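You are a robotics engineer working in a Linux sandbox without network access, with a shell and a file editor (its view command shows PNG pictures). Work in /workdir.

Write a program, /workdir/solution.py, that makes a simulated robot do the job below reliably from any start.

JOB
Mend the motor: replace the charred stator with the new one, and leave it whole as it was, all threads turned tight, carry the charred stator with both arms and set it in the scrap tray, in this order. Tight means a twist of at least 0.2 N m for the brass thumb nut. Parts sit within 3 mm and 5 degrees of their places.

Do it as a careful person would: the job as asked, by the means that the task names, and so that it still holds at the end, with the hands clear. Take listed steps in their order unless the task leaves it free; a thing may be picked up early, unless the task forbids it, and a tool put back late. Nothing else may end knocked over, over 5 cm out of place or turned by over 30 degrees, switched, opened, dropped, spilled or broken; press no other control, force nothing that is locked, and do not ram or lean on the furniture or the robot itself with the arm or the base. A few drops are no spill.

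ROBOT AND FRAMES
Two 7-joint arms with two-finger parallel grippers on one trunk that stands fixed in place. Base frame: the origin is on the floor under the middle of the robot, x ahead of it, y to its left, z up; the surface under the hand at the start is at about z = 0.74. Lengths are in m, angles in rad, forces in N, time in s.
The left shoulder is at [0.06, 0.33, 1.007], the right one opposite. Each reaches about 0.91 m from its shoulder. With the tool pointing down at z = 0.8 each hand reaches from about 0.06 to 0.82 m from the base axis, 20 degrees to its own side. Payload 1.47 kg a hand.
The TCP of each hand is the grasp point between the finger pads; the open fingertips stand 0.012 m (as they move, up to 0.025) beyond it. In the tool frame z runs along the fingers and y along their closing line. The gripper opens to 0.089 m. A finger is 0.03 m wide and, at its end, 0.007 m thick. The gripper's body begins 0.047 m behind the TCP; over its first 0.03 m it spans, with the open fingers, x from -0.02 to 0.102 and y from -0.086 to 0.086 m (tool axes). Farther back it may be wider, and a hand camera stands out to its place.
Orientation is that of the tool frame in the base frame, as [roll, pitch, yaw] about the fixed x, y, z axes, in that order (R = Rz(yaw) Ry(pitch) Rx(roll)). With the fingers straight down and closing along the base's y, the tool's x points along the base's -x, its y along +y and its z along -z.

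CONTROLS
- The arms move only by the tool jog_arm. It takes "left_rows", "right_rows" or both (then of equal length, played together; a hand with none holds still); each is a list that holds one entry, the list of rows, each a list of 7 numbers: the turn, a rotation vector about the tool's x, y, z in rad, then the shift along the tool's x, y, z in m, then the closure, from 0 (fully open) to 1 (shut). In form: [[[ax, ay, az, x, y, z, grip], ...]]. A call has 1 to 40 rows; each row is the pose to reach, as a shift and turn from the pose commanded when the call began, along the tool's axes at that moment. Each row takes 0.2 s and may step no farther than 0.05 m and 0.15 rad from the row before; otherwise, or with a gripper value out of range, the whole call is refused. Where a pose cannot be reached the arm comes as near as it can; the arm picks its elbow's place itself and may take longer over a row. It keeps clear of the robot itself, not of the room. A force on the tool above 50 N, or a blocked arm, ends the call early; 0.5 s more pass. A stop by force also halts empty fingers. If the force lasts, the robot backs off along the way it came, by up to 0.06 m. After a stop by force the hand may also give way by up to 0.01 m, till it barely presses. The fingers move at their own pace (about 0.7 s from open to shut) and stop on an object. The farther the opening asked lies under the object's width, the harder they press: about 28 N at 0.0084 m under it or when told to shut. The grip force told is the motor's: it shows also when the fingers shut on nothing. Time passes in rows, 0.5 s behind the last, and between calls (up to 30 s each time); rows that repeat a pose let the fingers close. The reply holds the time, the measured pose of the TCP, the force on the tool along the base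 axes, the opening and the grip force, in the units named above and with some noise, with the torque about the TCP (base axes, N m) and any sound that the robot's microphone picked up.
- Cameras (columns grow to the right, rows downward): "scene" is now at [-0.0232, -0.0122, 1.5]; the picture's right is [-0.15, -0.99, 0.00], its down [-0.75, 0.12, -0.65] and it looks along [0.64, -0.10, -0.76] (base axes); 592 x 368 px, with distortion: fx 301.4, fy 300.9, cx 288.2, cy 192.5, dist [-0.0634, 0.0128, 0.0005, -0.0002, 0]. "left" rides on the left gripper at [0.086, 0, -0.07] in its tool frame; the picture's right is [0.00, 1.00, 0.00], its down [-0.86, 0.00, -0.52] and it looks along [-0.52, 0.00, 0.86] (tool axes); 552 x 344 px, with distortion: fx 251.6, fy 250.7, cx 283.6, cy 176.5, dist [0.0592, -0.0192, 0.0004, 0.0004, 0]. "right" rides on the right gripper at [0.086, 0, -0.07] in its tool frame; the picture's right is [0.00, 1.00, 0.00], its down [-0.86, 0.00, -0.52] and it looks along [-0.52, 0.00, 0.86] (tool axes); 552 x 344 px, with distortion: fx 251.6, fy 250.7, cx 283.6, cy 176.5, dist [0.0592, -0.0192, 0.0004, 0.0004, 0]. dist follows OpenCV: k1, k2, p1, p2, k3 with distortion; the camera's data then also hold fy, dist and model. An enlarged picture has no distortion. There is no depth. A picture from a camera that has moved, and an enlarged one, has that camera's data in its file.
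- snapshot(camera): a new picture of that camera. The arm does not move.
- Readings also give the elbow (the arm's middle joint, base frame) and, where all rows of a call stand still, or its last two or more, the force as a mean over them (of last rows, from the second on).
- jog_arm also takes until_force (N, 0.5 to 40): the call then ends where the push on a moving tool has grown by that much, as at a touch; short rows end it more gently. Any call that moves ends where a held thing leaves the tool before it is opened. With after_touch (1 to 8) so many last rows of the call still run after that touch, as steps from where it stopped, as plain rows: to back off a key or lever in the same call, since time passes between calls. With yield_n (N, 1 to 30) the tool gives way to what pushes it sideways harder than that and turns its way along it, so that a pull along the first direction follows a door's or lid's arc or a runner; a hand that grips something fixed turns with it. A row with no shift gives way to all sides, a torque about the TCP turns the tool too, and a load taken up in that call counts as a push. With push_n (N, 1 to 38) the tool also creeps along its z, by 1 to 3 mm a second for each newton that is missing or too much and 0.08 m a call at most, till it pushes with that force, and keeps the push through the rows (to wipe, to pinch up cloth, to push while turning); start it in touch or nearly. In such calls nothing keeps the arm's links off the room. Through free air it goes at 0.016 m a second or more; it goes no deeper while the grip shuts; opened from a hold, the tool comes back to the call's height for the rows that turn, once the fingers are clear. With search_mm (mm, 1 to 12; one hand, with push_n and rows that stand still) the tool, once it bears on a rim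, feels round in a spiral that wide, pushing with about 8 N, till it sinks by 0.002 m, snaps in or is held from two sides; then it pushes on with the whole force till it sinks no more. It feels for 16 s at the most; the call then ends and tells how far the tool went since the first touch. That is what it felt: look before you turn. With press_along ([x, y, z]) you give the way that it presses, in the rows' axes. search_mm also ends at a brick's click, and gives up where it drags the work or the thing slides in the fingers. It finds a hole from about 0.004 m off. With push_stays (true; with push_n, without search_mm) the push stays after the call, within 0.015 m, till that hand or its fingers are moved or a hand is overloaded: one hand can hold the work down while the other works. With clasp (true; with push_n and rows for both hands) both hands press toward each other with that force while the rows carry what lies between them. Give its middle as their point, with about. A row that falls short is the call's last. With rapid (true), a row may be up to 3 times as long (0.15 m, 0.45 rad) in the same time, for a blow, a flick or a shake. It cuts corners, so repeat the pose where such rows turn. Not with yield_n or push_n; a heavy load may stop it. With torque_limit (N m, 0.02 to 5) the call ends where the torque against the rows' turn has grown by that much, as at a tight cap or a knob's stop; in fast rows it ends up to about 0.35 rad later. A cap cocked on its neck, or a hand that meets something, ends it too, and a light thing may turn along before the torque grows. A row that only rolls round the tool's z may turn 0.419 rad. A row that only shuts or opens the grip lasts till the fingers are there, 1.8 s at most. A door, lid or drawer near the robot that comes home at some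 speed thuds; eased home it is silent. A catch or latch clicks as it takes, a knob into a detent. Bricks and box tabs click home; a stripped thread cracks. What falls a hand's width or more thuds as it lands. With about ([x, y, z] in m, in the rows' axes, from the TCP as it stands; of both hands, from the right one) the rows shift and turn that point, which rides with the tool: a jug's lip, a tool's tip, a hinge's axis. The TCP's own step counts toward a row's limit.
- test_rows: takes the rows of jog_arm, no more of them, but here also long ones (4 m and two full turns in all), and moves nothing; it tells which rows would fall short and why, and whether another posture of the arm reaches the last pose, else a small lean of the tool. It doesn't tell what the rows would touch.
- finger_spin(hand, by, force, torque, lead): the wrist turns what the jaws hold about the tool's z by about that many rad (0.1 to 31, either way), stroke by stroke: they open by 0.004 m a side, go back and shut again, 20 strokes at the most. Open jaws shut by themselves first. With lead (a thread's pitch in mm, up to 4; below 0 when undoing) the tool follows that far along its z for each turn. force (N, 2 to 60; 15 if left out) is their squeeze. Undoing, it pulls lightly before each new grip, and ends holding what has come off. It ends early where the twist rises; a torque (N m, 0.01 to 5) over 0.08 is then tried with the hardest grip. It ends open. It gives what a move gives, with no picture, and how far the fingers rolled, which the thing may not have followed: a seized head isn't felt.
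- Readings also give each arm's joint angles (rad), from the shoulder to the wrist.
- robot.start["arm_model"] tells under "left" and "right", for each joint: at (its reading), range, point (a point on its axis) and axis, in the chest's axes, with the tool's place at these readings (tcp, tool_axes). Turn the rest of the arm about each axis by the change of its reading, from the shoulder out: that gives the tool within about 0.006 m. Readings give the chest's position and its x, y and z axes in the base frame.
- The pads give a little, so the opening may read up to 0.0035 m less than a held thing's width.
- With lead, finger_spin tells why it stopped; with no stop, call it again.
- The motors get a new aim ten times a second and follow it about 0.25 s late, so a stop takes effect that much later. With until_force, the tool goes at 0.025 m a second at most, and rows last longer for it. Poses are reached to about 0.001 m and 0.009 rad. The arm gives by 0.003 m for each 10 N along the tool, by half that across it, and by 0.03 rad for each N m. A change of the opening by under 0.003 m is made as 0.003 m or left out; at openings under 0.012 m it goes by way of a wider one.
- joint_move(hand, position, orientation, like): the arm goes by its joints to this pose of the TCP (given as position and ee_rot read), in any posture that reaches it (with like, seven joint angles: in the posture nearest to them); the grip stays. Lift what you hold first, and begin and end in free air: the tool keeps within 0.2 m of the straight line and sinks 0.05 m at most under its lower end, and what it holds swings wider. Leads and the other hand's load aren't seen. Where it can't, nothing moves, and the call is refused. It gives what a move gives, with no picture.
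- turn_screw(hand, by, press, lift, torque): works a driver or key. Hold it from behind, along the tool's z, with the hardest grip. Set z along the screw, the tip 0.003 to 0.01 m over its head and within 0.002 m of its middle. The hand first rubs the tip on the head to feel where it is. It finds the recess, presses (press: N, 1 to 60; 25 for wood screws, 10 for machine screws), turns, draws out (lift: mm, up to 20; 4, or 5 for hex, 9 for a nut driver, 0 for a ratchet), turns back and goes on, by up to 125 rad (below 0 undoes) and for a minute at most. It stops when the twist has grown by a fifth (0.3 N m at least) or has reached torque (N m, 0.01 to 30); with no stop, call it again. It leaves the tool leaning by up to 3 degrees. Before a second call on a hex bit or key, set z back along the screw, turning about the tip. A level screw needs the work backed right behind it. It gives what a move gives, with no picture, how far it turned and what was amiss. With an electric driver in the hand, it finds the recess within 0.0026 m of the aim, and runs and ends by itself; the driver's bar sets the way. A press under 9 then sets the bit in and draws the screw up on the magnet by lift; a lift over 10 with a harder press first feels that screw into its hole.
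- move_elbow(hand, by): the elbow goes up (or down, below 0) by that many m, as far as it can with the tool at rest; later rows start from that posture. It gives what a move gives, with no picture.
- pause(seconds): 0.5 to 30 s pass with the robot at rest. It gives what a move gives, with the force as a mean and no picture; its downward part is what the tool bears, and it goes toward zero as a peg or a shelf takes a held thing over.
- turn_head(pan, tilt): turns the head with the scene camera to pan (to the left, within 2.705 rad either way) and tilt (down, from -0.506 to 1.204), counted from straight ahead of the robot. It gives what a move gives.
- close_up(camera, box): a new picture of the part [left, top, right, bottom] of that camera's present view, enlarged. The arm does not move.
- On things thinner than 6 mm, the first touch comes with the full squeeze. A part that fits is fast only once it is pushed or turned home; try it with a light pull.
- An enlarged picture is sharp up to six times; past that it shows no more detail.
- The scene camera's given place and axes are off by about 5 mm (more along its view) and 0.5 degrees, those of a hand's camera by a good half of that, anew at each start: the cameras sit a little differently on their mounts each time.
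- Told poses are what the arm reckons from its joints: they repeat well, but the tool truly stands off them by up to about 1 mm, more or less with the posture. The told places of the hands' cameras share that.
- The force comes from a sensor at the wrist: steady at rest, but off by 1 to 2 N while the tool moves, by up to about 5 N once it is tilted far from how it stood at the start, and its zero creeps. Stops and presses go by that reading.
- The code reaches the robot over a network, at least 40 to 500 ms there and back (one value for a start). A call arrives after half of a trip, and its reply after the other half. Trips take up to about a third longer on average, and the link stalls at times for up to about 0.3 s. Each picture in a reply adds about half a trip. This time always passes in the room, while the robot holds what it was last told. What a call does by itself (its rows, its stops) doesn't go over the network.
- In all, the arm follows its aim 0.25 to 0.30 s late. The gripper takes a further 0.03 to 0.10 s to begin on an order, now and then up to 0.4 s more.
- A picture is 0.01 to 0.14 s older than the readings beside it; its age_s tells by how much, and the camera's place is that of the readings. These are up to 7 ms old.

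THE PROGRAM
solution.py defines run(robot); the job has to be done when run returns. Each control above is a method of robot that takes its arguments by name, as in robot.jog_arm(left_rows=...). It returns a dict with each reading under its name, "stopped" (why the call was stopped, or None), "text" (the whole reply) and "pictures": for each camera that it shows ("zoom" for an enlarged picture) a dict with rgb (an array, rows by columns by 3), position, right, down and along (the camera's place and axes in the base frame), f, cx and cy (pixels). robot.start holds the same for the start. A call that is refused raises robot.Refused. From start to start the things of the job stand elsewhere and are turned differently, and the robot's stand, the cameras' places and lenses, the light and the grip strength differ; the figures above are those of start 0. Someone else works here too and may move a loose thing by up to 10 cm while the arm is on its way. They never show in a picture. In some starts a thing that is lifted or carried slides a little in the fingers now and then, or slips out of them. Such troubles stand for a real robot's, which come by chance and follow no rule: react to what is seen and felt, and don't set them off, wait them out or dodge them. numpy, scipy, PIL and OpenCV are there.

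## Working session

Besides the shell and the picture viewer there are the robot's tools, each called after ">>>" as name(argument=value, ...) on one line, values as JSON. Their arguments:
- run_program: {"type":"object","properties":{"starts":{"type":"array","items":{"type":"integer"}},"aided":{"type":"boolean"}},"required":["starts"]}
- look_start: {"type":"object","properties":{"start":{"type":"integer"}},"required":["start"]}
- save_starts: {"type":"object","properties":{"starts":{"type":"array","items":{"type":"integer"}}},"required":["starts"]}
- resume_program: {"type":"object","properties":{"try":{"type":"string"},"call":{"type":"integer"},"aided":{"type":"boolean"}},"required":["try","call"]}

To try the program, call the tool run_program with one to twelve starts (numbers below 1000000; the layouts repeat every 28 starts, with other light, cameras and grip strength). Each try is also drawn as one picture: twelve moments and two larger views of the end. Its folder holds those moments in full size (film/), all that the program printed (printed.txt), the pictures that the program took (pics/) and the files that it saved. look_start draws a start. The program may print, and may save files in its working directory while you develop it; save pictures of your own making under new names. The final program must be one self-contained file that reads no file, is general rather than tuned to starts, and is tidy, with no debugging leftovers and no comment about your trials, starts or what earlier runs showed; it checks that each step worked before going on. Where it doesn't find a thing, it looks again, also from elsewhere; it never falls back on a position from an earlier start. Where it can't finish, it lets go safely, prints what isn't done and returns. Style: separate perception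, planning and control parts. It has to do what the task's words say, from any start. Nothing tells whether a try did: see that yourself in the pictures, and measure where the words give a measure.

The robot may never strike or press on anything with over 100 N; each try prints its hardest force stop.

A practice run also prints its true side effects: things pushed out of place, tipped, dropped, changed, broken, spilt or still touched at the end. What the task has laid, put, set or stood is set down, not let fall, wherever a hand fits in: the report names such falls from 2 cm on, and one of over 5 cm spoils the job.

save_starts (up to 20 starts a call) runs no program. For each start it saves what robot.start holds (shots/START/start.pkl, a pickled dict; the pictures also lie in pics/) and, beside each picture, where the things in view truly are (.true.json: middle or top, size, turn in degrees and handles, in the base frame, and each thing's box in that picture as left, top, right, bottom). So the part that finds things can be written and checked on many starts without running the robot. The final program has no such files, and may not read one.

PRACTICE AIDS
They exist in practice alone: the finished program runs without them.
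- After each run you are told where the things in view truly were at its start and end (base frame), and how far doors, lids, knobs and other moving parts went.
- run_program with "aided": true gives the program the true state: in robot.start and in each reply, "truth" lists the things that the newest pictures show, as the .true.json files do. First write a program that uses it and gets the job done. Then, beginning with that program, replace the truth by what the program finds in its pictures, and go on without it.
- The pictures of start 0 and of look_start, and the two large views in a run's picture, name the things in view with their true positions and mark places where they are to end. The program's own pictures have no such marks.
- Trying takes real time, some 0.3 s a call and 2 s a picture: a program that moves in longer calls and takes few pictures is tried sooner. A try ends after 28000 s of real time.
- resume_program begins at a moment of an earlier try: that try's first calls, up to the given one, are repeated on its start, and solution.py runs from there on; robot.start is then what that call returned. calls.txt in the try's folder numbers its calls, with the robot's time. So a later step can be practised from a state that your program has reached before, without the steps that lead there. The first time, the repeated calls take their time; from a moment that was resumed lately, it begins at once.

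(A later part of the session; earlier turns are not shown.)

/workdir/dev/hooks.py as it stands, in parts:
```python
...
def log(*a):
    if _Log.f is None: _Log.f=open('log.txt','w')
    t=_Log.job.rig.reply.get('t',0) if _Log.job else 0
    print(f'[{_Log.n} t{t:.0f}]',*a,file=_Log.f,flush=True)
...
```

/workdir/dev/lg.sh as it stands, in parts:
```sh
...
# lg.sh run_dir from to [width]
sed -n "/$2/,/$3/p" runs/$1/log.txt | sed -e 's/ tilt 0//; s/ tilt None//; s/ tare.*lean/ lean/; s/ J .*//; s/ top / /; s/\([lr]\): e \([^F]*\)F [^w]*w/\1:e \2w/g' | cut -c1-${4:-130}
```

```bash
cd /workdir && cat > dev/slides.py <<'E'
import re,sys,glob
for d in sorted(sum([glob.glob(f'/workdir/runs/{r}_start*') for r in sys.argv[1:]],[])):
    out=[];step='';last=None
    for l in open(d+'/log.txt'):
        if '=====' in l:
            if last: out.append(last)
            last=None; step=l.split('=====')[1].strip()
        m=re.search(r'\] lower (\S+) True top \S+ \S+ (\S+)',l)
        if m: last=f"{step.split()[-1][:3]}{float(m.group(2)):.0f}"
        if 'left the tool' in l and 'STOP' in l: out.append('DROP')
    if last: out.append(last)
    print(d.split('/')[-1][:3],d.split('start')[-1],' '.join(out))
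E
python3 dev/slides.py 022 023 024 025 027 029 030; sed -n '/\[37[0-9] /,$p' runs/030_start2/log.txt | sed -e 's/ tare.*lean/ lean/; s/ J .*//; s/ top / /; s/ F [^w]*w/ w/' | cut -c1-150 | head -60
```

```text
022 0 1768 2768 3768 cov780 bea751 sta860 sta866 bea810 cov829 1831 2831
022 10 1769 2768 3768 cov780 bea752 sta860 sta867 bea810 cov850
022 14 1768 2768 3768 cov780 bea752 sta860 sta865 bea810 cov829
022 3 1769 2769 3768 cov780 bea751 sta861 sta865 bea810 cov830 1831 2831 3831 tra865
022 5 1768 2768 3769 cov780 bea751 sta860 sta865 bea810 cov830 1832 2831 3830 tra866
022 7 1769 2768 3768 cov780 bea751 sta860 sta866 bea810 cov829 1831 2831
[370 t738] stereo r SHAFT_END 651.6 -129.6 866.0 off -0.2 0.1 1.0 ~new stato d -1.4 0.4 z0.805 yaw -79.0 tilt 0 | sha0.85 sha0.82
[370 t738] ===== fit the bearing
[374 t742] stereo r SHAFT_END 651.5 -129.5 866.5 off -0.0 0.1 1.5 ~new stato d -1.5 0.5 z0.805 yaw -79.0 tilt 0 | sha0.87 sha0.86
[378 t746] stereo r BEARING 498.4 -74.9 751.7 off -0.0 0.1 0.7 ~top ball  d -0.6 0.1 z0.745 yaw -53.0 tilt 0 | bea0.96 bea0.94
[380 t750] JUMP jog_arm brass thumb nut 540 -44 754 -> 547 -31 755 tilt 13
[381 t750] JUMP jog_arm brass thumb nut 530 7 754 -> 574 24 752 tilt 90
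[387 t759] take 498.4 -74.9 751.0 h 0.98 w 34.6 g 28 lean 0.00
[388 t763] carry  651.5 -129.5 884.0 h 0.33 w 34.6 g 28
[389 t764] lower 882.0 False 651.5 -129.5 882.0 h 0.33 w 34.6 g 28
[390 t764] lower 880.0 False 651.5 -129.5 880.0 h 0.33 w 34.6 g 28
[391 t765] lower 878.0 False 651.5 -129.5 878.0 h 0.33 w 34.6 g 28
[392 t767] lower 871.5 False 651.5 -129.5 871.5 h 0.33 w 34.6 g 28
[393 t772] lower 823.5 False 651.5 -129.5 823.5 h 0.33 w 34.6 g 28
[394 t772] lower 821.5 False 651.5 -129.5 821.5 h 0.33 w 34.6 g 28
[395 t773] lower 819.5 False 651.5 -129.5 819.5 h 0.33 w 34.6 g 28
[396 t775] lower 813.0 False 651.5 -129.5 813.0 h 0.33 w 34.6 g 28
[397 t777] lower 806.0 True 651.5 -129.5 810.2 h 0.33 w 33.8 g 28
[398 t779] ===== fit the cover
[404 t793] stereo l SHAFT_END 651.3 -128.5 867.7 off -0.2 1.0 2.7 ~top ball  d -0.7 1.5 z0.804 yaw -89.0 tilt 0 | sha0.78 sha0.80
[408 t795] triad 651.3 -128.5 867.7 -0.0126 -0.005438921517053476 ['0.0018 r87.8', '0.0076 r87.8', '0.0072 r88.4'] stu0.70 stu0.74 stu0.73
[412 t800] stereo l COVER 738.4 144.6 780.8 off -0.0 -0.0 0.8 ~scrap d 0.4 0.6 z0.744 yaw -95.0 tilt None | cov0.82 cov0.90
[423 t814] take 738.4 144.6 780.0 h -0.27 w 44.5 g 28 lean 0.25
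[425 t818] weigh 3.27 738.4 144.6 792.0 h -0.27 w 44.5 g 28
[426 t819] lift  738.4 144.6 821.0 h -0.27 w 44.5 g 28
[427 t823] carry  651.3 -128.5 913.0 h -0.66 w 44.5 g 28
[428 t823] triad 653.1 -128.7 880.8 -0.0012 -0.001014258531697322 ['-0.0039 r89.2', '0.0002 r88.3', '0.0079 r88.3'] hol0.96 cov0.69 hol0.98 hol0.80 ho
[430 t826] lower 890.0 False 650.8 -129.1 890.0 h -0.66 w 44.5 g 27
[431 t827] lower 888.0 False 650.8 -129.1 888.0 h -0.66 w 44.5 g 28
[432 t828] lower 886.0 False 650.8 -129.1 886.0 h -0.66 w 44.5 g 28
[433 t830] lower 879.5 False 650.8 -129.1 879.5 h -0.66 w 44.5 g 28
[435 t833] lower 853.0 False 650.8 -129.1 853.0 h -0.66 w 44.5 g 28
[436 t834] lower 851.0 False 650.8 -129.1 851.0 h -0.66 w 44.5 g 28
[437 t835] lower 849.0 False 650.8 -129.1 849.0 h -0.66 w 44.5 g 28
[438 t836] lower 842.0 False 650.8 -129.1 842.0 h -0.66 w 44.5 g 27
[439 t837] lower 840.5 False 650.8 -129.1 840.5 h -0.66 w 44.5 g 28
[440 t838] lower 838.5 False 650.8 -129.1 838.5 h -0.66 w 44.5 g 28
[441 t840] lower 832.0 False 650.8 -129.1 832.0 h -0.66 w 44.5 g 28
[442 t842] lower 825.0 True 650.8 -129.1 829.0 h -0.66 w 44.5 g 28
[447 t848] stereo l COVER 652.1 -129.3 832.3 off 0.8 -0.8 3.3 ~new stato d -0.9 0.7 z0.805 yaw -79.0 tilt 0 | cov0.65 cov0.62
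[447 t848] ===== fit and tighten nut 1
[453 t861] stereo r STUD 739.2 -131.3 811.8 off -0.1 -2.4 0.8 ~maroon to d 86.2 -0.3 z0.811 yaw -91.0 tilt 0 | stu0.79 stu0.76
[457 t866] stereo r NUT 529.3 6.1 768.7 off -0.3 -0.1 0.7 ~brass thu d -0.7 0.1 z0.754 yaw -11.0 tilt 0 | nut0.83 nut0.89
[465 t878] take 529.3 6.1 768.0 h 0.62 w 24.7 g 28 lean 0.10
[466 t882] carry  739.2 -131.3 847.0 h 1.14 w 24.7 g 28
[467 t883] lower 845.0 False 739.2 -131.3 845.0 h 1.14 w 24.7 g 28
[468 t884] lower 843.0 False 739.2 -131.3 843.0 h 1.14 w 24.7 g 28
[469 t884] lower 841.0 False 739.2 -131.3 841.0 h 1.14 w 24.7 g 28
[470 t886] lower 834.5 True 739.2 -131.3 837.6 h 1.14 w 24.7 g 28
[472 t888] lower 841.0 False 740.3 -131.3 841.0 h 1.14 w 24.7 g 28
[473 t890] lower 834.5 True 740.3 -131.3 838.2 h 1.14 w 24.7 g 27
[475 t892] lower 841.0 False 739.8 -130.4 841.0 h 1.14 w 24.7 g 28
[476 t893] lower 834.5 True 739.8 -130.4 838.3 h 1.14 w 24.7 g 28
[478 t895] lower 841.0 False 738.7 -130.4 841.0 h 1.14 w 24.7 g 28
[479 t897] lower 834.5 True 738.7 -130.4 838.3 h 1.14 w 24.7 g 27
[481 t899] lower 841.0 False 738.1 -131.3 841.0 h 1.14 w 24.7 g 28
[482 t900] lower 834.5 True 738.1 -131.3 838.1 h 1.14 w 24.7 g 28
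[484 t902] lower 841.0 False 738.7 -132.3 841.0 h 1.14 w 24.7 g 28
[485 t904] lower 834.5 False 738.7 -132.3 834.5 h 1.14 w 24.7 g 28
[486 t906] lower 828.0 True 738.7 -132.3 830.2 h 1.14 w 24.7 g 28
[487 t909] stroke 738.7 -132.3 829.0 h -0.56 w 24.7 g 27 M 0.01Traceback (most recent call last):
  File "/workdir/dev/slides.py", line 4, in <module>
    for l in open(d+'/log.txt'):
             ~~~~^^^^^^^^^^^^^^
FileNotFoundError: [Errno 2] No such file or directory: '/workdir/runs/023_start14/log.txt'
```

```bash
cd /workdir && python3 dev/slides.py 027 029 030; grep -nE "JUMP|RAISED|STOP|SOUND|\] take|\] carry|=====" runs/030_start2/log.txt | sed -n '/tighten nut 2/,$p' | sed -e 's/ tare.*lean/ lean/; s/ J .*//; s/ top / /; s/ F [^w]*w/ w/' | cut -d: -f2- | cut -c1-140 | head -30;  grep -E "STOP" runs/029_start10/log.txt | cut -c1-100
```

```text
027 0 1769 2768 3769 cov780 bea751 sta860 sta865 bea811 cov829 1831 2831 3831 tra864
027 1 1769 2768 3768 cov780 bea751 sta860 sta866 bea811 cov829 1831 2831 3831 tra864
027 10 1770 2768 3768 cov780 bea751 sta860 sta866 bea813 cov829 1768
027 14 1768 2768 3769 cov781 bea751 sta860 sta866 bea810 cov829 1832 2831 3768
027 17 1767 2769 3768 cov781 bea751 sta860 sta866 bea810 cov829 1831 2831 3830 tra865
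027 24 1769 2768 3768 cov780 bea752 sta860 sta865 bea810 cov828 1831 2831 3831 tra864
027 7 1769 2768 3769 cov780 bea751 sta860 sta867 bea811 cov829 1832 2830 3831 tra865
027 9 1768 2768 3768 cov780 bea751 sta860 sta866 bea810 cov830 1832 2831 3830 tra864
029 10 2768 DROP DROP top770
030 10 1768 DROP 2772
030 11 1767 2768 3768 cov780 bea751 sta860 sta865 bea810 cov829 1832 2831 3831 tra864 bac770
030 12 1769 2768 3781
030 13 1767 2768 3768 cov780 bea751 sta860 sta891 sta868 bea811 cov831 1830 2831 3831 tra865 bac770
030 14 1769 2769 3769 cov781 bea751 sta860 sta865 bea809 cov829 1831 2831 3831 tra864
030 2 1768 2769 3768 cov780 bea751 sta860 sta865 bea810 cov829 1830 2831 DROP
030 4 1768 2769 3769 cov780 bea751 sta860 sta865 bea811 cov829 1831 2833 3831 tra864 bac771
030 6 1768 2768 3768 cov780 bea752 sta919
030 8 1774 2768 DROP
030 9 1768 2768 3768 cov780 bea751 sta860 sta866 bea809 cov829 1831 2831 3831 tra864 bac770
[602 t1152] ===== fit and tighten nut 2
[617 t1172] take 489.1 -24.1 768.0 h 0.62 w 23.9 g 28 lean 0.00
[618 t1176] carry  609.2 -53.3 847.0 h 1.32 w 23.9 g 28
[706 t1309] ===== fit and tighten nut 3
[732 t1350] take 579.1 37.7 752.0 h 1.18 w 12.9 g 29 lean 0.00
[733 t1350] JUMP jog_arm brass thumb nut 489 -24 798 -> 451 14 1001 tilt 107
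[733 t1353] carry  450.0 26.1 1001.2 h 1.57 w 12.5 g 28
[740 t1369] take 450.0 12.0 1000.0 h 1.57 w 24.7 g 28 lean 1.57
[741 t1369] STOP stopped in row 1 (right hand): the held thing left the tool; the commanded pose is now the measured one
[741 t1370] ===== fit and tighten nut 3
[743 t1374] JUMP jog_arm brass thumb nut 530 7 754 -> 326 244 11 tilt 71
[364 t799] STOP stopped in row 12 (left hand): the held thing left the tool; the commanded pose is n
[396 t867] STOP stopped in row 22 (left hand): the held thing left the tool; the commanded pose is n
```

```bash
cd /workdir && ls -d runs/028* runs/029*; grep -n "def plan_lying" -A28 runs/028_start*/solution.py | cut -d- -f3- | head -70; cat dev/g3.py; for d in runs/028*; do echo $d; grep -E "JUMP|RAISED|STOP|\] take|\] carry|\] lower|=====" $d/log.txt | sed -n '/topple/,$p' | sed -e 's/ tare.*lean/ lean/; s/ J .*//; s/ top / /; s/ F [^w]*w/ w/' | cut -c1-110 | head -24; done
```

```text
runs/028_start0
runs/028_start10
runs/029_start10
runs/028_start0/solution.py:625:def plan_lying(nut, pinch, back, turns, posts):
    """How a hand takes a lying nut from above, this far from its middle toward its stem, and the
    merit of that. The hand's heading is the stem's, with one of these turns added."""
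    top = at_height(nut.middle - back * nut.axis, TABLE_Z + 0.003 + pinch.depth)
    plans = []
    for hand in SIDE:
        grip, ahead = (replace(pinch, hand=hand),), bearing(hand, top)
        headings = ahead + wrap(direction(nut.axis, 0.0) + np.array(turns) - ahead)
        plans.append((grip, top, *best_heading(grip, [top], headings, posts)))
    *plan, merit = max(plans, key=lambda p: p[-1])
    return plan, merit


def plan_handover(pinch, lying):
    """The giver's and the taker's grip, top and heading for a nut that is held by its stem. The nut
    is held level before the chest, and the taker comes at its head along its axis."""
    face, toward = np.array([0.45, 0.0, 1.0]), -SIDE[pinch.hand] * np.pi / 2
    taker = replace(NUT_PINCH, hand=other_hand(pinch.hand), lean=np.pi / 2, depth=0.015, gap=0.008)
    taking = (taker,), face - HEAD_HEIGHT * unit(toward), -toward
    if lying:
        top = face - (NUT_HEIGHT / 2 + STEM_BACK) * unit(toward) + (0.003 + pinch.depth - HEAD_RADIUS) * UP
        return ((pinch,), top, -toward), taking
    giver = replace(pinch, lean=np.pi / 2, depth=0.015)
    return ((giver,), face - (NUT_HEIGHT - pinch.depth) * unit(toward), toward), taking


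def plan_carry(start, goal, height, posts):
    """The two-hand grip for a stator's way from start to goal, and its heading at both ends."""
    plans = []

runs/028_start10/solution.py:625:def plan_lying(nut, pinch, back, turns, posts):
    """How a hand takes a lying nut from above, this far from its middle toward its stem, and the
    merit of that. The hand's heading is the stem's, with one of these turns added."""
    top = at_height(nut.middle - back * nut.axis, TABLE_Z + 0.003 + pinch.depth)
    plans = []
    for hand in SIDE:
        grip, ahead = (replace(pinch, hand=hand),), bearing(hand, top)
        headings = ahead + wrap(direction(nut.axis, 0.0) + np.array(turns) - ahead)
        plans.append((grip, top, *best_heading(grip, [top], headings, posts)))
    *plan, merit = max(plans, key=lambda p: p[-1])
    return plan, merit


def plan_handover(pinch, lying):
    """The giver's and the taker's grip, top and heading for a nut that is held by its stem. The nut
    is held level before the chest, and the taker comes at its head along its axis."""
    face, toward = np.array([0.45, 0.0, 1.0]), -SIDE[pinch.hand] * np.pi / 2
    taker = replace(NUT_PINCH, hand=other_hand(pinch.hand), lean=np.pi / 2, depth=0.015, gap=0.008)
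    taking = (taker,), face - HEAD_HEIGHT * unit(toward), -toward
    if lying:
        top = face - (NUT_HEIGHT / 2 + STEM_BACK) * unit(toward) + (0.003 + pinch.depth - HEAD_RADIUS) * UP
        return ((pinch,), top, -toward), taking
    giver = replace(pinch, lean=np.pi / 2, depth=0.015)
    return ((giver,), face - (NUT_HEIGHT - pinch.depth) * unit(toward), toward), taking


def plan_carry(start, goal, height, posts):
    """The two-hand grip for a stator's way from start to goal, and its heading at both ends."""
    plans = []
# topple a parked nut (dev only), then let stand_nut right it; also drag the block
def ONLY(job,S):
    def topple():
        b=job.bench; pinch=plan_strokes(triad(b.motor,b.yaw,NUT_Z)[1])[0]; rng=np.random.default_rng(int(b.motor[0]*1e6))
        for k in range(3):
            top=b.parked[1]; arm=job.rig.use(pinch.hand)
            if k==1:   # set it on its head by way of a hand-over in reverse
                h=job.take_parked(1,pinch); t=-SIDE[pinch.hand]*np.pi/2; face=np.array([.45,0,1.])
                h.carry(face,t,(replace(pinch,lean=np.pi/2,depth=.015),))
                o=Hold(job.rig,(replace(STEM_PINCH,hand=other_hand(pinch.hand),lean=np.pi/2,depth=.015),),face+.004*unit(t),-t); o.take(); job.release(); job.hold=o; job.rig.withdraw(pinch.hand)
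                job.park(replace(STEM_PINCH,hand=o.hand),NUT_HEIGHT,pinch)
                b.parked[1]=b.parked[1]+.05*unit(rng.uniform(0,6.28))
            else:
                a=rng.uniform(-1.9,1.9); h=bearing(pinch.hand,top)+wrap(a-bearing(pinch.hand,top),np.pi)
                s=Pose(at_height(top-.035*unit(a),.763+.025),h); arm.travel(s,0.0); job.rig.play({arm:arm.line(s.shifted(.022*unit(a)),.004)})
            log('TOPPLED',k); job.attempt(lambda:job.stand_nut(1,pinch)); log('RIGHTED',_v(b.parked[1]),_near(b.parked[1]))
    return [S[0],S[1],S[3],('topple',topple)]
_fl=find_lying_nut
def find_lying_nut(*a):
    o=_fl(*a); log('lying',None if o is None else f'{_v(o.middle)} {np.degrees(direction(0*UP,o.axis)):.0f} {_near(o.middle)}'); return o
runs/028_start0
runs/028_start10
```

```bash
cd /workdir && sed -n '/take out the charred/,$p' runs/030_start6/log.txt | grep -v stereo | sed -e 's/ tare.*lean/ lean/; s/ J .*//; s/ top / /' | cut -c1-200 | head -14; echo; sed -n '/fit the new stator/,/fit the bearing/p' runs/030_start13/log.txt | grep -v stereo | sed -e 's/ tare.*lean/ lean/; s/ J .*//; s/ top / /; s/ e [^F]*F/ F/g' | grep -v False | cut -c1-150 | awk 'NR<16 || NR>34' | head -32
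```

```text
[250 t480] ===== take out the charred stator
[257 t497] move_elbow r -1.5 -0.2 1.4 2.0 0.2 1.2 -0.2 at 530 -329 1000 dt 1.0
[258 t497] joint_move r -0.2 -0.0 0.2 2.0 0.0 1.2 -0.0 at 530 -330 1000 dt 3.5
[261 t508] move_elbow l -0.8 -0.0 0.8 2.0 0.0 1.2 -0.0 at 529 329 1000 dt 0.8
[262 t508] joint_move l -0.3 -0.0 0.3 2.0 0.0 1.2 -0.0 at 530 331 1000 dt 2.6
[271 t525] take 602.0 -130.1 865.0 h 1.57 F 2.9 -0.3 -0.1 l: e 1.6 0.0 0.1 F 2.0 -0.7 0.3 w 14.8 g 22 r: e 0.2 -0.2 0.3 F 2.0 0.4 -1.2 w 14.8 g 22 lean -0.79 -0.52
[273 t528] weigh 17.16 602.0 -130.1 877.0 h 1.57 F -1.4 0.7 -17.2 l: e 0.3 0.4 -1.4 F 1.8 1.0 -11.7 w 14.8 g 22 r: e -0.9 0.3 -1.5 F -2.0 -0.2 -6.2 w 14.8 g 21
[274 t531] lift  602.0 -130.1 939.0 h 1.57 F -0.2 0.2 -16.6 l: e 0.8 0.6 -0.4 F 3.3 0.9 -11.7 w 14.8 g 22 r: e -0.2 0.2 -0.7 F -2.3 -0.7 -5.7 w 14.8 g 21
[275 t531] JUMP jog_arm charred stator 603 -129 878 -> 444 122 879 tilt 0
[275 t537] carry  444.4 120.9 939.0 h 1.57 F 0.2 -0.0 -16.4 l: e -0.3 0.8 0.5 F 2.9 -0.5 -10.5 w 14.8 g 22 r: e -1.2 -0.3 0.1 F -1.5 0.5 -6.7 w 14.8 g 22
[276 t538] lower 870.0 True 444.4 120.9 920.2 h 1.57 F -0.8 0.4 -16.5 l: e 0.4 0.5 -0.1 F 0.0 -0.2 -6.4 w 14.8 g 22 r: e -0.8 -0.7 0.1 F 0.4 0.6 -10.9 w 14.8 g 22
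[277 t540] lower 720.2 True 444.4 120.9 919.4 h 1.57 F -0.3 0.5 -16.5 l: e 0.0 0.8 -0.1 F 1.2 0.2 -9.2 w 14.8 g 22 r: e -1.1 -0.3 -0.1 F -0.3 0.3 -8.1 w 14.8 g 22
[278 t540] JUMP jog_arm charred stator 445 122 857 -> 446 121 800 tilt 0
[279 t547] END

[329 t736] ===== fit the new stator
[348 t773] take 619.2 -383.9 874.0 h 0.42 F -0.4 0.5 0.2 r: F -0.9 0.6 0.3 w 14.9 g 28 lean 0.00
[350 t774] JUMP jog_arm new stator 617 -384 814 -> 596 -336 814 tilt 0
[350 t774] JUMP jog_arm round stator blo 618 -384 755 -> 598 -339 755 tilt 0
[368 t816] take 599.9 -337.3 874.0 h 1.92 F -1.9 -0.3 0.2 l: F -1.4 -0.2 0.2 w 14.9 g 28 r: F -0.7 -0.5 0.5 w 14.9 g 28 lean -0.79 -0.52
[370 t820] weigh 16.9 599.9 -337.3 886.0 h 1.92 F 0.2 -0.3 -16.9 l: F -2.5 -0.0 -3.5 w 14.9 g 28 r: F 2.5 -0.6 -12.9 w 14.9 g 28
[371 t823] lift  599.9 -337.3 939.0 h 1.92 F 0.3 -0.1 -17.1 l: F -3.6 0.7 -3.0 w 14.9 g 28 r: F 3.7 -1.1 -13.6 w 14.9 g 28
[372 t823] JUMP jog_arm new stator 600 -338 878 -> 656 -129 877 tilt 1
[372 t827] carry  656.8 -129.6 939.0 h 1.57 F 0.0 -0.5 -16.7 l: F -1.0 -1.3 -5.4 w 14.9 g 27 r: F 0.8 0.5 -10.8 w 14.9 g 28
[373 t830] lower 897.0 True 656.8 -129.6 917.7 h 1.57 F 0.0 -0.5 -16.9 l: F -1.9 -0.9 -2.0 w 14.9 g 28 r: F 1.7 0.1 -14.4 w 14.9 g 28
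[376 t835] lower 886.5 True 658.8 -129.6 891.8 h 1.57 F 0.0 -0.3 -16.5 l: F -1.3 -1.8 -2.8 w 14.9 g 27 r: F 1.1 1.2 -13.2 w 14.9 g 28
[379 t839] lower 886.5 True 657.8 -127.9 893.0 h 1.57 F 0.8 0.1 -16.2 l: F -0.6 -1.7 -4.3 w 14.9 g 28 r: F 1.2 1.5 -11.4 w 14.9 g 28
[387 t851] lower 868.0 True 655.8 -127.9 870.2 h 1.57 F 2.2 -0.7 -13.4 l: F -0.4 -1.1 -2.5 w 14.9 g 28 r: F 2.4 0.1 -10.4 w 14.9 g 28
[390 t856] lower 868.0 True 656.8 -127.9 870.4 h 1.57 F -0.4 0.7 -14.8 l: F -1.4 -0.2 -3.2 w 14.9 g 28 r: F 0.8 0.6 -11.1 w 14.9 g 28
[393 t860] lower 868.0 True 657.0 -126.9 870.4 h 1.57 F -0.1 0.6 -15.6 l: F -2.1 0.2 -3.5 w 14.9 g 28 r: F 1.8 0.1 -11.6 w 14.9 g 28
[460 t992] lift  601.4 -338.6 939.0 h 1.92 F -0.2 0.1 -17.1 l: F -0.9 -0.7 -2.7 w 14.9 g 28 r: F 0.9 0.5 -13.5 w 14.9 g 28
[461 t997] carry  655.1 -128.1 939.0 h 1.57 F -0.3 -0.3 -17.0 l: F -2.0 -0.7 -3.5 w 14.9 g 27 r: F 1.9 0.1 -12.6 w 14.9 g 28
[471 t1014] lower 860.0 True 655.1 -128.1 867.6 h 1.57 F -0.5 -0.4 -11.7 l: F 0.0 -2.3 -1.5 w 14.9 g 28 r: F -0.3 1.6 -9.3 w 14.9 g 28
[477 t1031] ===== fit the bearing
```

```bash
cd /workdir && cat dev/t_plan.py; cat dev/ed.py; sed -n 1,40p dev/lib.py; ls shots | tr '\n' ' '
```

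```text
exec(open('dev/lib.py').read())
L=pickle.load(open('dev/layouts.pkl','rb')); ims=[]
for s,l in L.items():
    t0=time.time()
    m=np.r_[l['m'][:2],SHAFT_Z]; n=np.r_[l['n'][:2],0.874]; tr=Tray(np.r_[l['t'][:2],TABLE_Z],wrap(np.radians(l['t'][2]),np.pi/2))
    b=Bench(m,n,tr,0.195)
    legs,P=b.plan_tray(); b.tray=tr.slid(legs); b.kept['charred']=P
    S=b.plan_stage(); b.kept['new']=S
    info=[]
    for k,nut in enumerate(triad(m,0,NUT_Z)):
        p,lo,hi=plan_strokes(nut); b.parked[k]=b.plan_park(p,NUT_HEIGHT); info.append(f'{p.hand[0]}{p.lean:.2f}/{(hi-lo)/2:.2f}')
    p=leaning(replace(BEARING_PINCH,hand=nearer_hand(m)),[at_height(m,0.885)]); b.parked['b']=b.plan_park(p,BEARING_HEIGHT); info.append(f'b{p.hand[0]}{p.lean:.2f}')
    c=leaning(COVER_PINCH,[at_height(m,0.915),at_height(b.tray.middle,0.915)]); info.append(f'c{c.lean:.2f}')
    def pc(a,g,h,posts):
        grip,f,la=plan_carry(a,g,h,posts); up=min(grip,key=lambda p:p.depth).hand[0]
        e=max(effort(grip,[a,at_height(a,h)],f),effort(grip,[g,at_height(g,h)],la))
        r=min(room(p.pose(t,hh).backed(bk),posts) for p in grip for t,hh in ((a,f),(g,la)) for bk in (0,0.03,0.06))
        return f'{up}{np.degrees(f):.0f}>{np.degrees(la):.0f} {e:.3f} {r*1000:.0f}'
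    b.stators['new']=S
    info.append(pc(m,P,OVER_MOTOR_Z,[(S,0.008)])); b.stators={'charred':P}
    info.append(pc(S,m,OVER_MOTOR_Z,[(P,0.008)])); b.stators={}
    info.append(pc(P,scrap_place(b.tray),OVER_TRAY_Z,b.posts()))
    print(s,np.round(legs,2),'S%.0f'%(1000*apart(S,n)),' | '.join(info),'%.1fs'%(time.time()-t0))
    im=np.full((150,330,3),255,np.uint8); px=lambda p:(int(180-(p[1]-m[1])*330),int(65-(p[0]-m[0])*330))
    cv2.line(im,(0,px([m[0]-0.195,0])[1]),(330,px([m[0]-0.195,0])[1]),(0,0,0))
    for c,r,col in [(m,0.098,(0,0,150)),(n,0.076,(150,150,150)),(S,0.076,(0,150,0)),(P,0.076,(0,0,0)),(scrap_place(b.tray),0.076,(200,150,0))]+[(v,0.0175 if k=='b' else 0.012,(0,150,200)) for k,v in b.parked.items()]: cv2.circle(im,px(c),int(r*330),col)
    for t,col in ((tr,(170,170,170)),(b.tray,(200,0,0))):
        cv2.polylines(im,[np.array([px(t.middle+np.array(q)@t.axes*0.11) for q in ((1,1),(1,-1),(-1,-1),(-1,1))])],True,col)
    cv2.putText(im,str(s),(300,20),0,0.5,(0,0,0)); ims.append(im)
sheet(ims,4)
def edit(p,pairs):
    s=open(p).read()
    for a,b in pairs:
        if isinstance(a,tuple):
            assert s.count(a[0])==1,(p,s.count(a[0]),a[0]); i=s.index(a[0]); j=s.index(a[1],i); s=s[:i]+b+s[j:]
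        else:
            assert s.count(a)==1,(p,s.count(a),a); s=s.replace(a,b)
    open(p,'w').write(s)
import pickle,glob,json,sys,time
for _f in sorted(glob.glob('src/*.py')): exec(open(_f).read())
np.set_printoptions(precision=4,suppress=True,linewidth=200)
def load(f):
    f=glob.glob(f+'*.png')[0] if not f.endswith('.png') else f
    p=json.load(open(f[:-4]+'.json')); p['rgb']=cv2.imread(f)[:,:,::-1].copy(); return p
def draw(view,rings,c,half=0.02,size=200):
    step=2*half/size
    im=view.colours(level_grid(np.array(c,float),half+1e-6,step))[:size,:size,::-1].clip(0,255).astype(np.uint8).copy()
    for r,dz,s in rings:
        for a in np.arange(0,6.28,0.2):
            X=c+dz*UP+r*unit(a); d=X-view.position; Y=view.position+d*(c[2]-view.position[2])/d[2]
            i,j=np.round((Y-c)[:2]/step+size/2).astype(int)
            if 0<=i<size and 0<=j<size: im[i,j]=(0,255,0)
    return im
def sheet(ims,cols,out='pics/a.png'):
    ims=list(ims)
    while len(ims)%cols: ims.append(np.zeros_like(ims[0]))
    cv2.imwrite(out,np.vstack([np.hstack(ims[k:k+cols]) for k in range(0,len(ims),cols)]))
0 1 10 11 12 13 14 15 16 17 18 19 2 20 21 22 23 24 25 26 27 3 4 5 6 7 8 9 
```

```bash
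cd /workdir && sed -i 's/b.plan_park(p,/b.plan_park((p,),/g; s/,posts) for p in grip/,p.opening,posts) for p in grip/' dev/t_plan.py && python3 dev/t_plan.py | cut -c1-60 | head -28
```

```text
0 [0.   0.02] S0 r0.00/2.40 | r0.00/2.40 | r0.00/2.40 | br0.
1 [0. 0.] S0 r0.35/0.90 | l0.00/2.40 | r0.00/2.40 | br0.00 |
2 [0. 0.] S0 r0.10/0.95 | r0.00/2.40 | r0.00/2.40 | br0.00 |
3 [-0.05  0.  ] S143 r0.40/0.85 | r0.00/2.40 | r0.00/2.40 | 
4 [-0.07  0.  ] S32 r0.20/0.90 | r0.00/2.40 | r0.00/2.40 | b
5 [-0.09  0.  ] S0 r0.20/0.90 | r0.00/2.40 | r0.00/2.40 | br
6 [0. 0.] S0 r0.00/2.40 | r0.00/2.40 | r0.00/2.40 | br0.00 |
7 [-0.05 -0.04] S0 r0.65/0.85 | l0.00/2.40 | r0.00/2.40 | br
8 [ 0.   -0.12] S0 r0.35/0.90 | l0.00/2.40 | r0.00/2.40 | br
9 [0. 0.] S82 r0.40/0.85 | r0.00/2.40 | r0.00/2.40 | br0.00 
10 [-0.1  0. ] S146 r0.35/0.90 | r0.00/2.40 | r0.00/2.40 | b
11 [0. 0.] S63 r0.10/0.95 | r0.00/2.40 | r0.00/2.40 | br0.00
12 [ 0.   -0.04] S0 l0.05/0.90 | l0.00/2.40 | r0.00/2.40 | b
13 [0. 0.] S46 r0.10/0.95 | r0.00/2.40 | r0.00/2.40 | br0.00
14 [-0.07  0.  ] S0 r0.35/0.90 | l0.00/2.40 | r0.00/2.40 | b
15 [-0.02  0.  ] S123 r0.35/0.90 | r0.00/2.40 | r0.00/2.40 |
16 [0. 0.] S38 r0.55/0.90 | r0.00/2.40 | r0.00/2.40 | br0.05
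17 [-0.09  0.  ] S111 r0.40/0.85 | r0.00/2.40 | r0.00/2.40 |
18 [-0.08  0.  ] S32 r0.55/0.90 | r0.00/2.40 | r0.00/2.40 | 
19 [0. 0.] S0 r0.20/0.90 | r0.00/2.40 | r0.00/2.40 | br0.00 
20 [-0.07 -0.07] S0 l0.35/0.85 | l0.00/2.40 | r0.00/2.40 | b
21 [0. 0.] S14 r0.55/0.90 | r0.00/2.40 | r0.00/2.40 | br0.05
22 [0. 0.] S0 r0.35/0.90 | l0.00/2.40 | r0.00/2.40 | br0.00 
23 [-0.09  0.  ] S11 r0.55/0.90 | r0.00/2.40 | r0.00/2.40 | 
24 [0. 0.] S157 r0.35/0.90 | r0.00/2.40 | r0.00/2.40 | br0.0
25 [0. 0.] S0 r0.05/1.00 | l0.00/2.40 | r0.00/2.40 | br0.00 
26 [0.   0.02] S0 r0.35/0.90 | l0.00/2.40 | r0.00/2.40 | br0
27 [0. 0.] S117 r0.10/0.95 | r0.00/2.40 | r0.00/2.40 | br0.0
```

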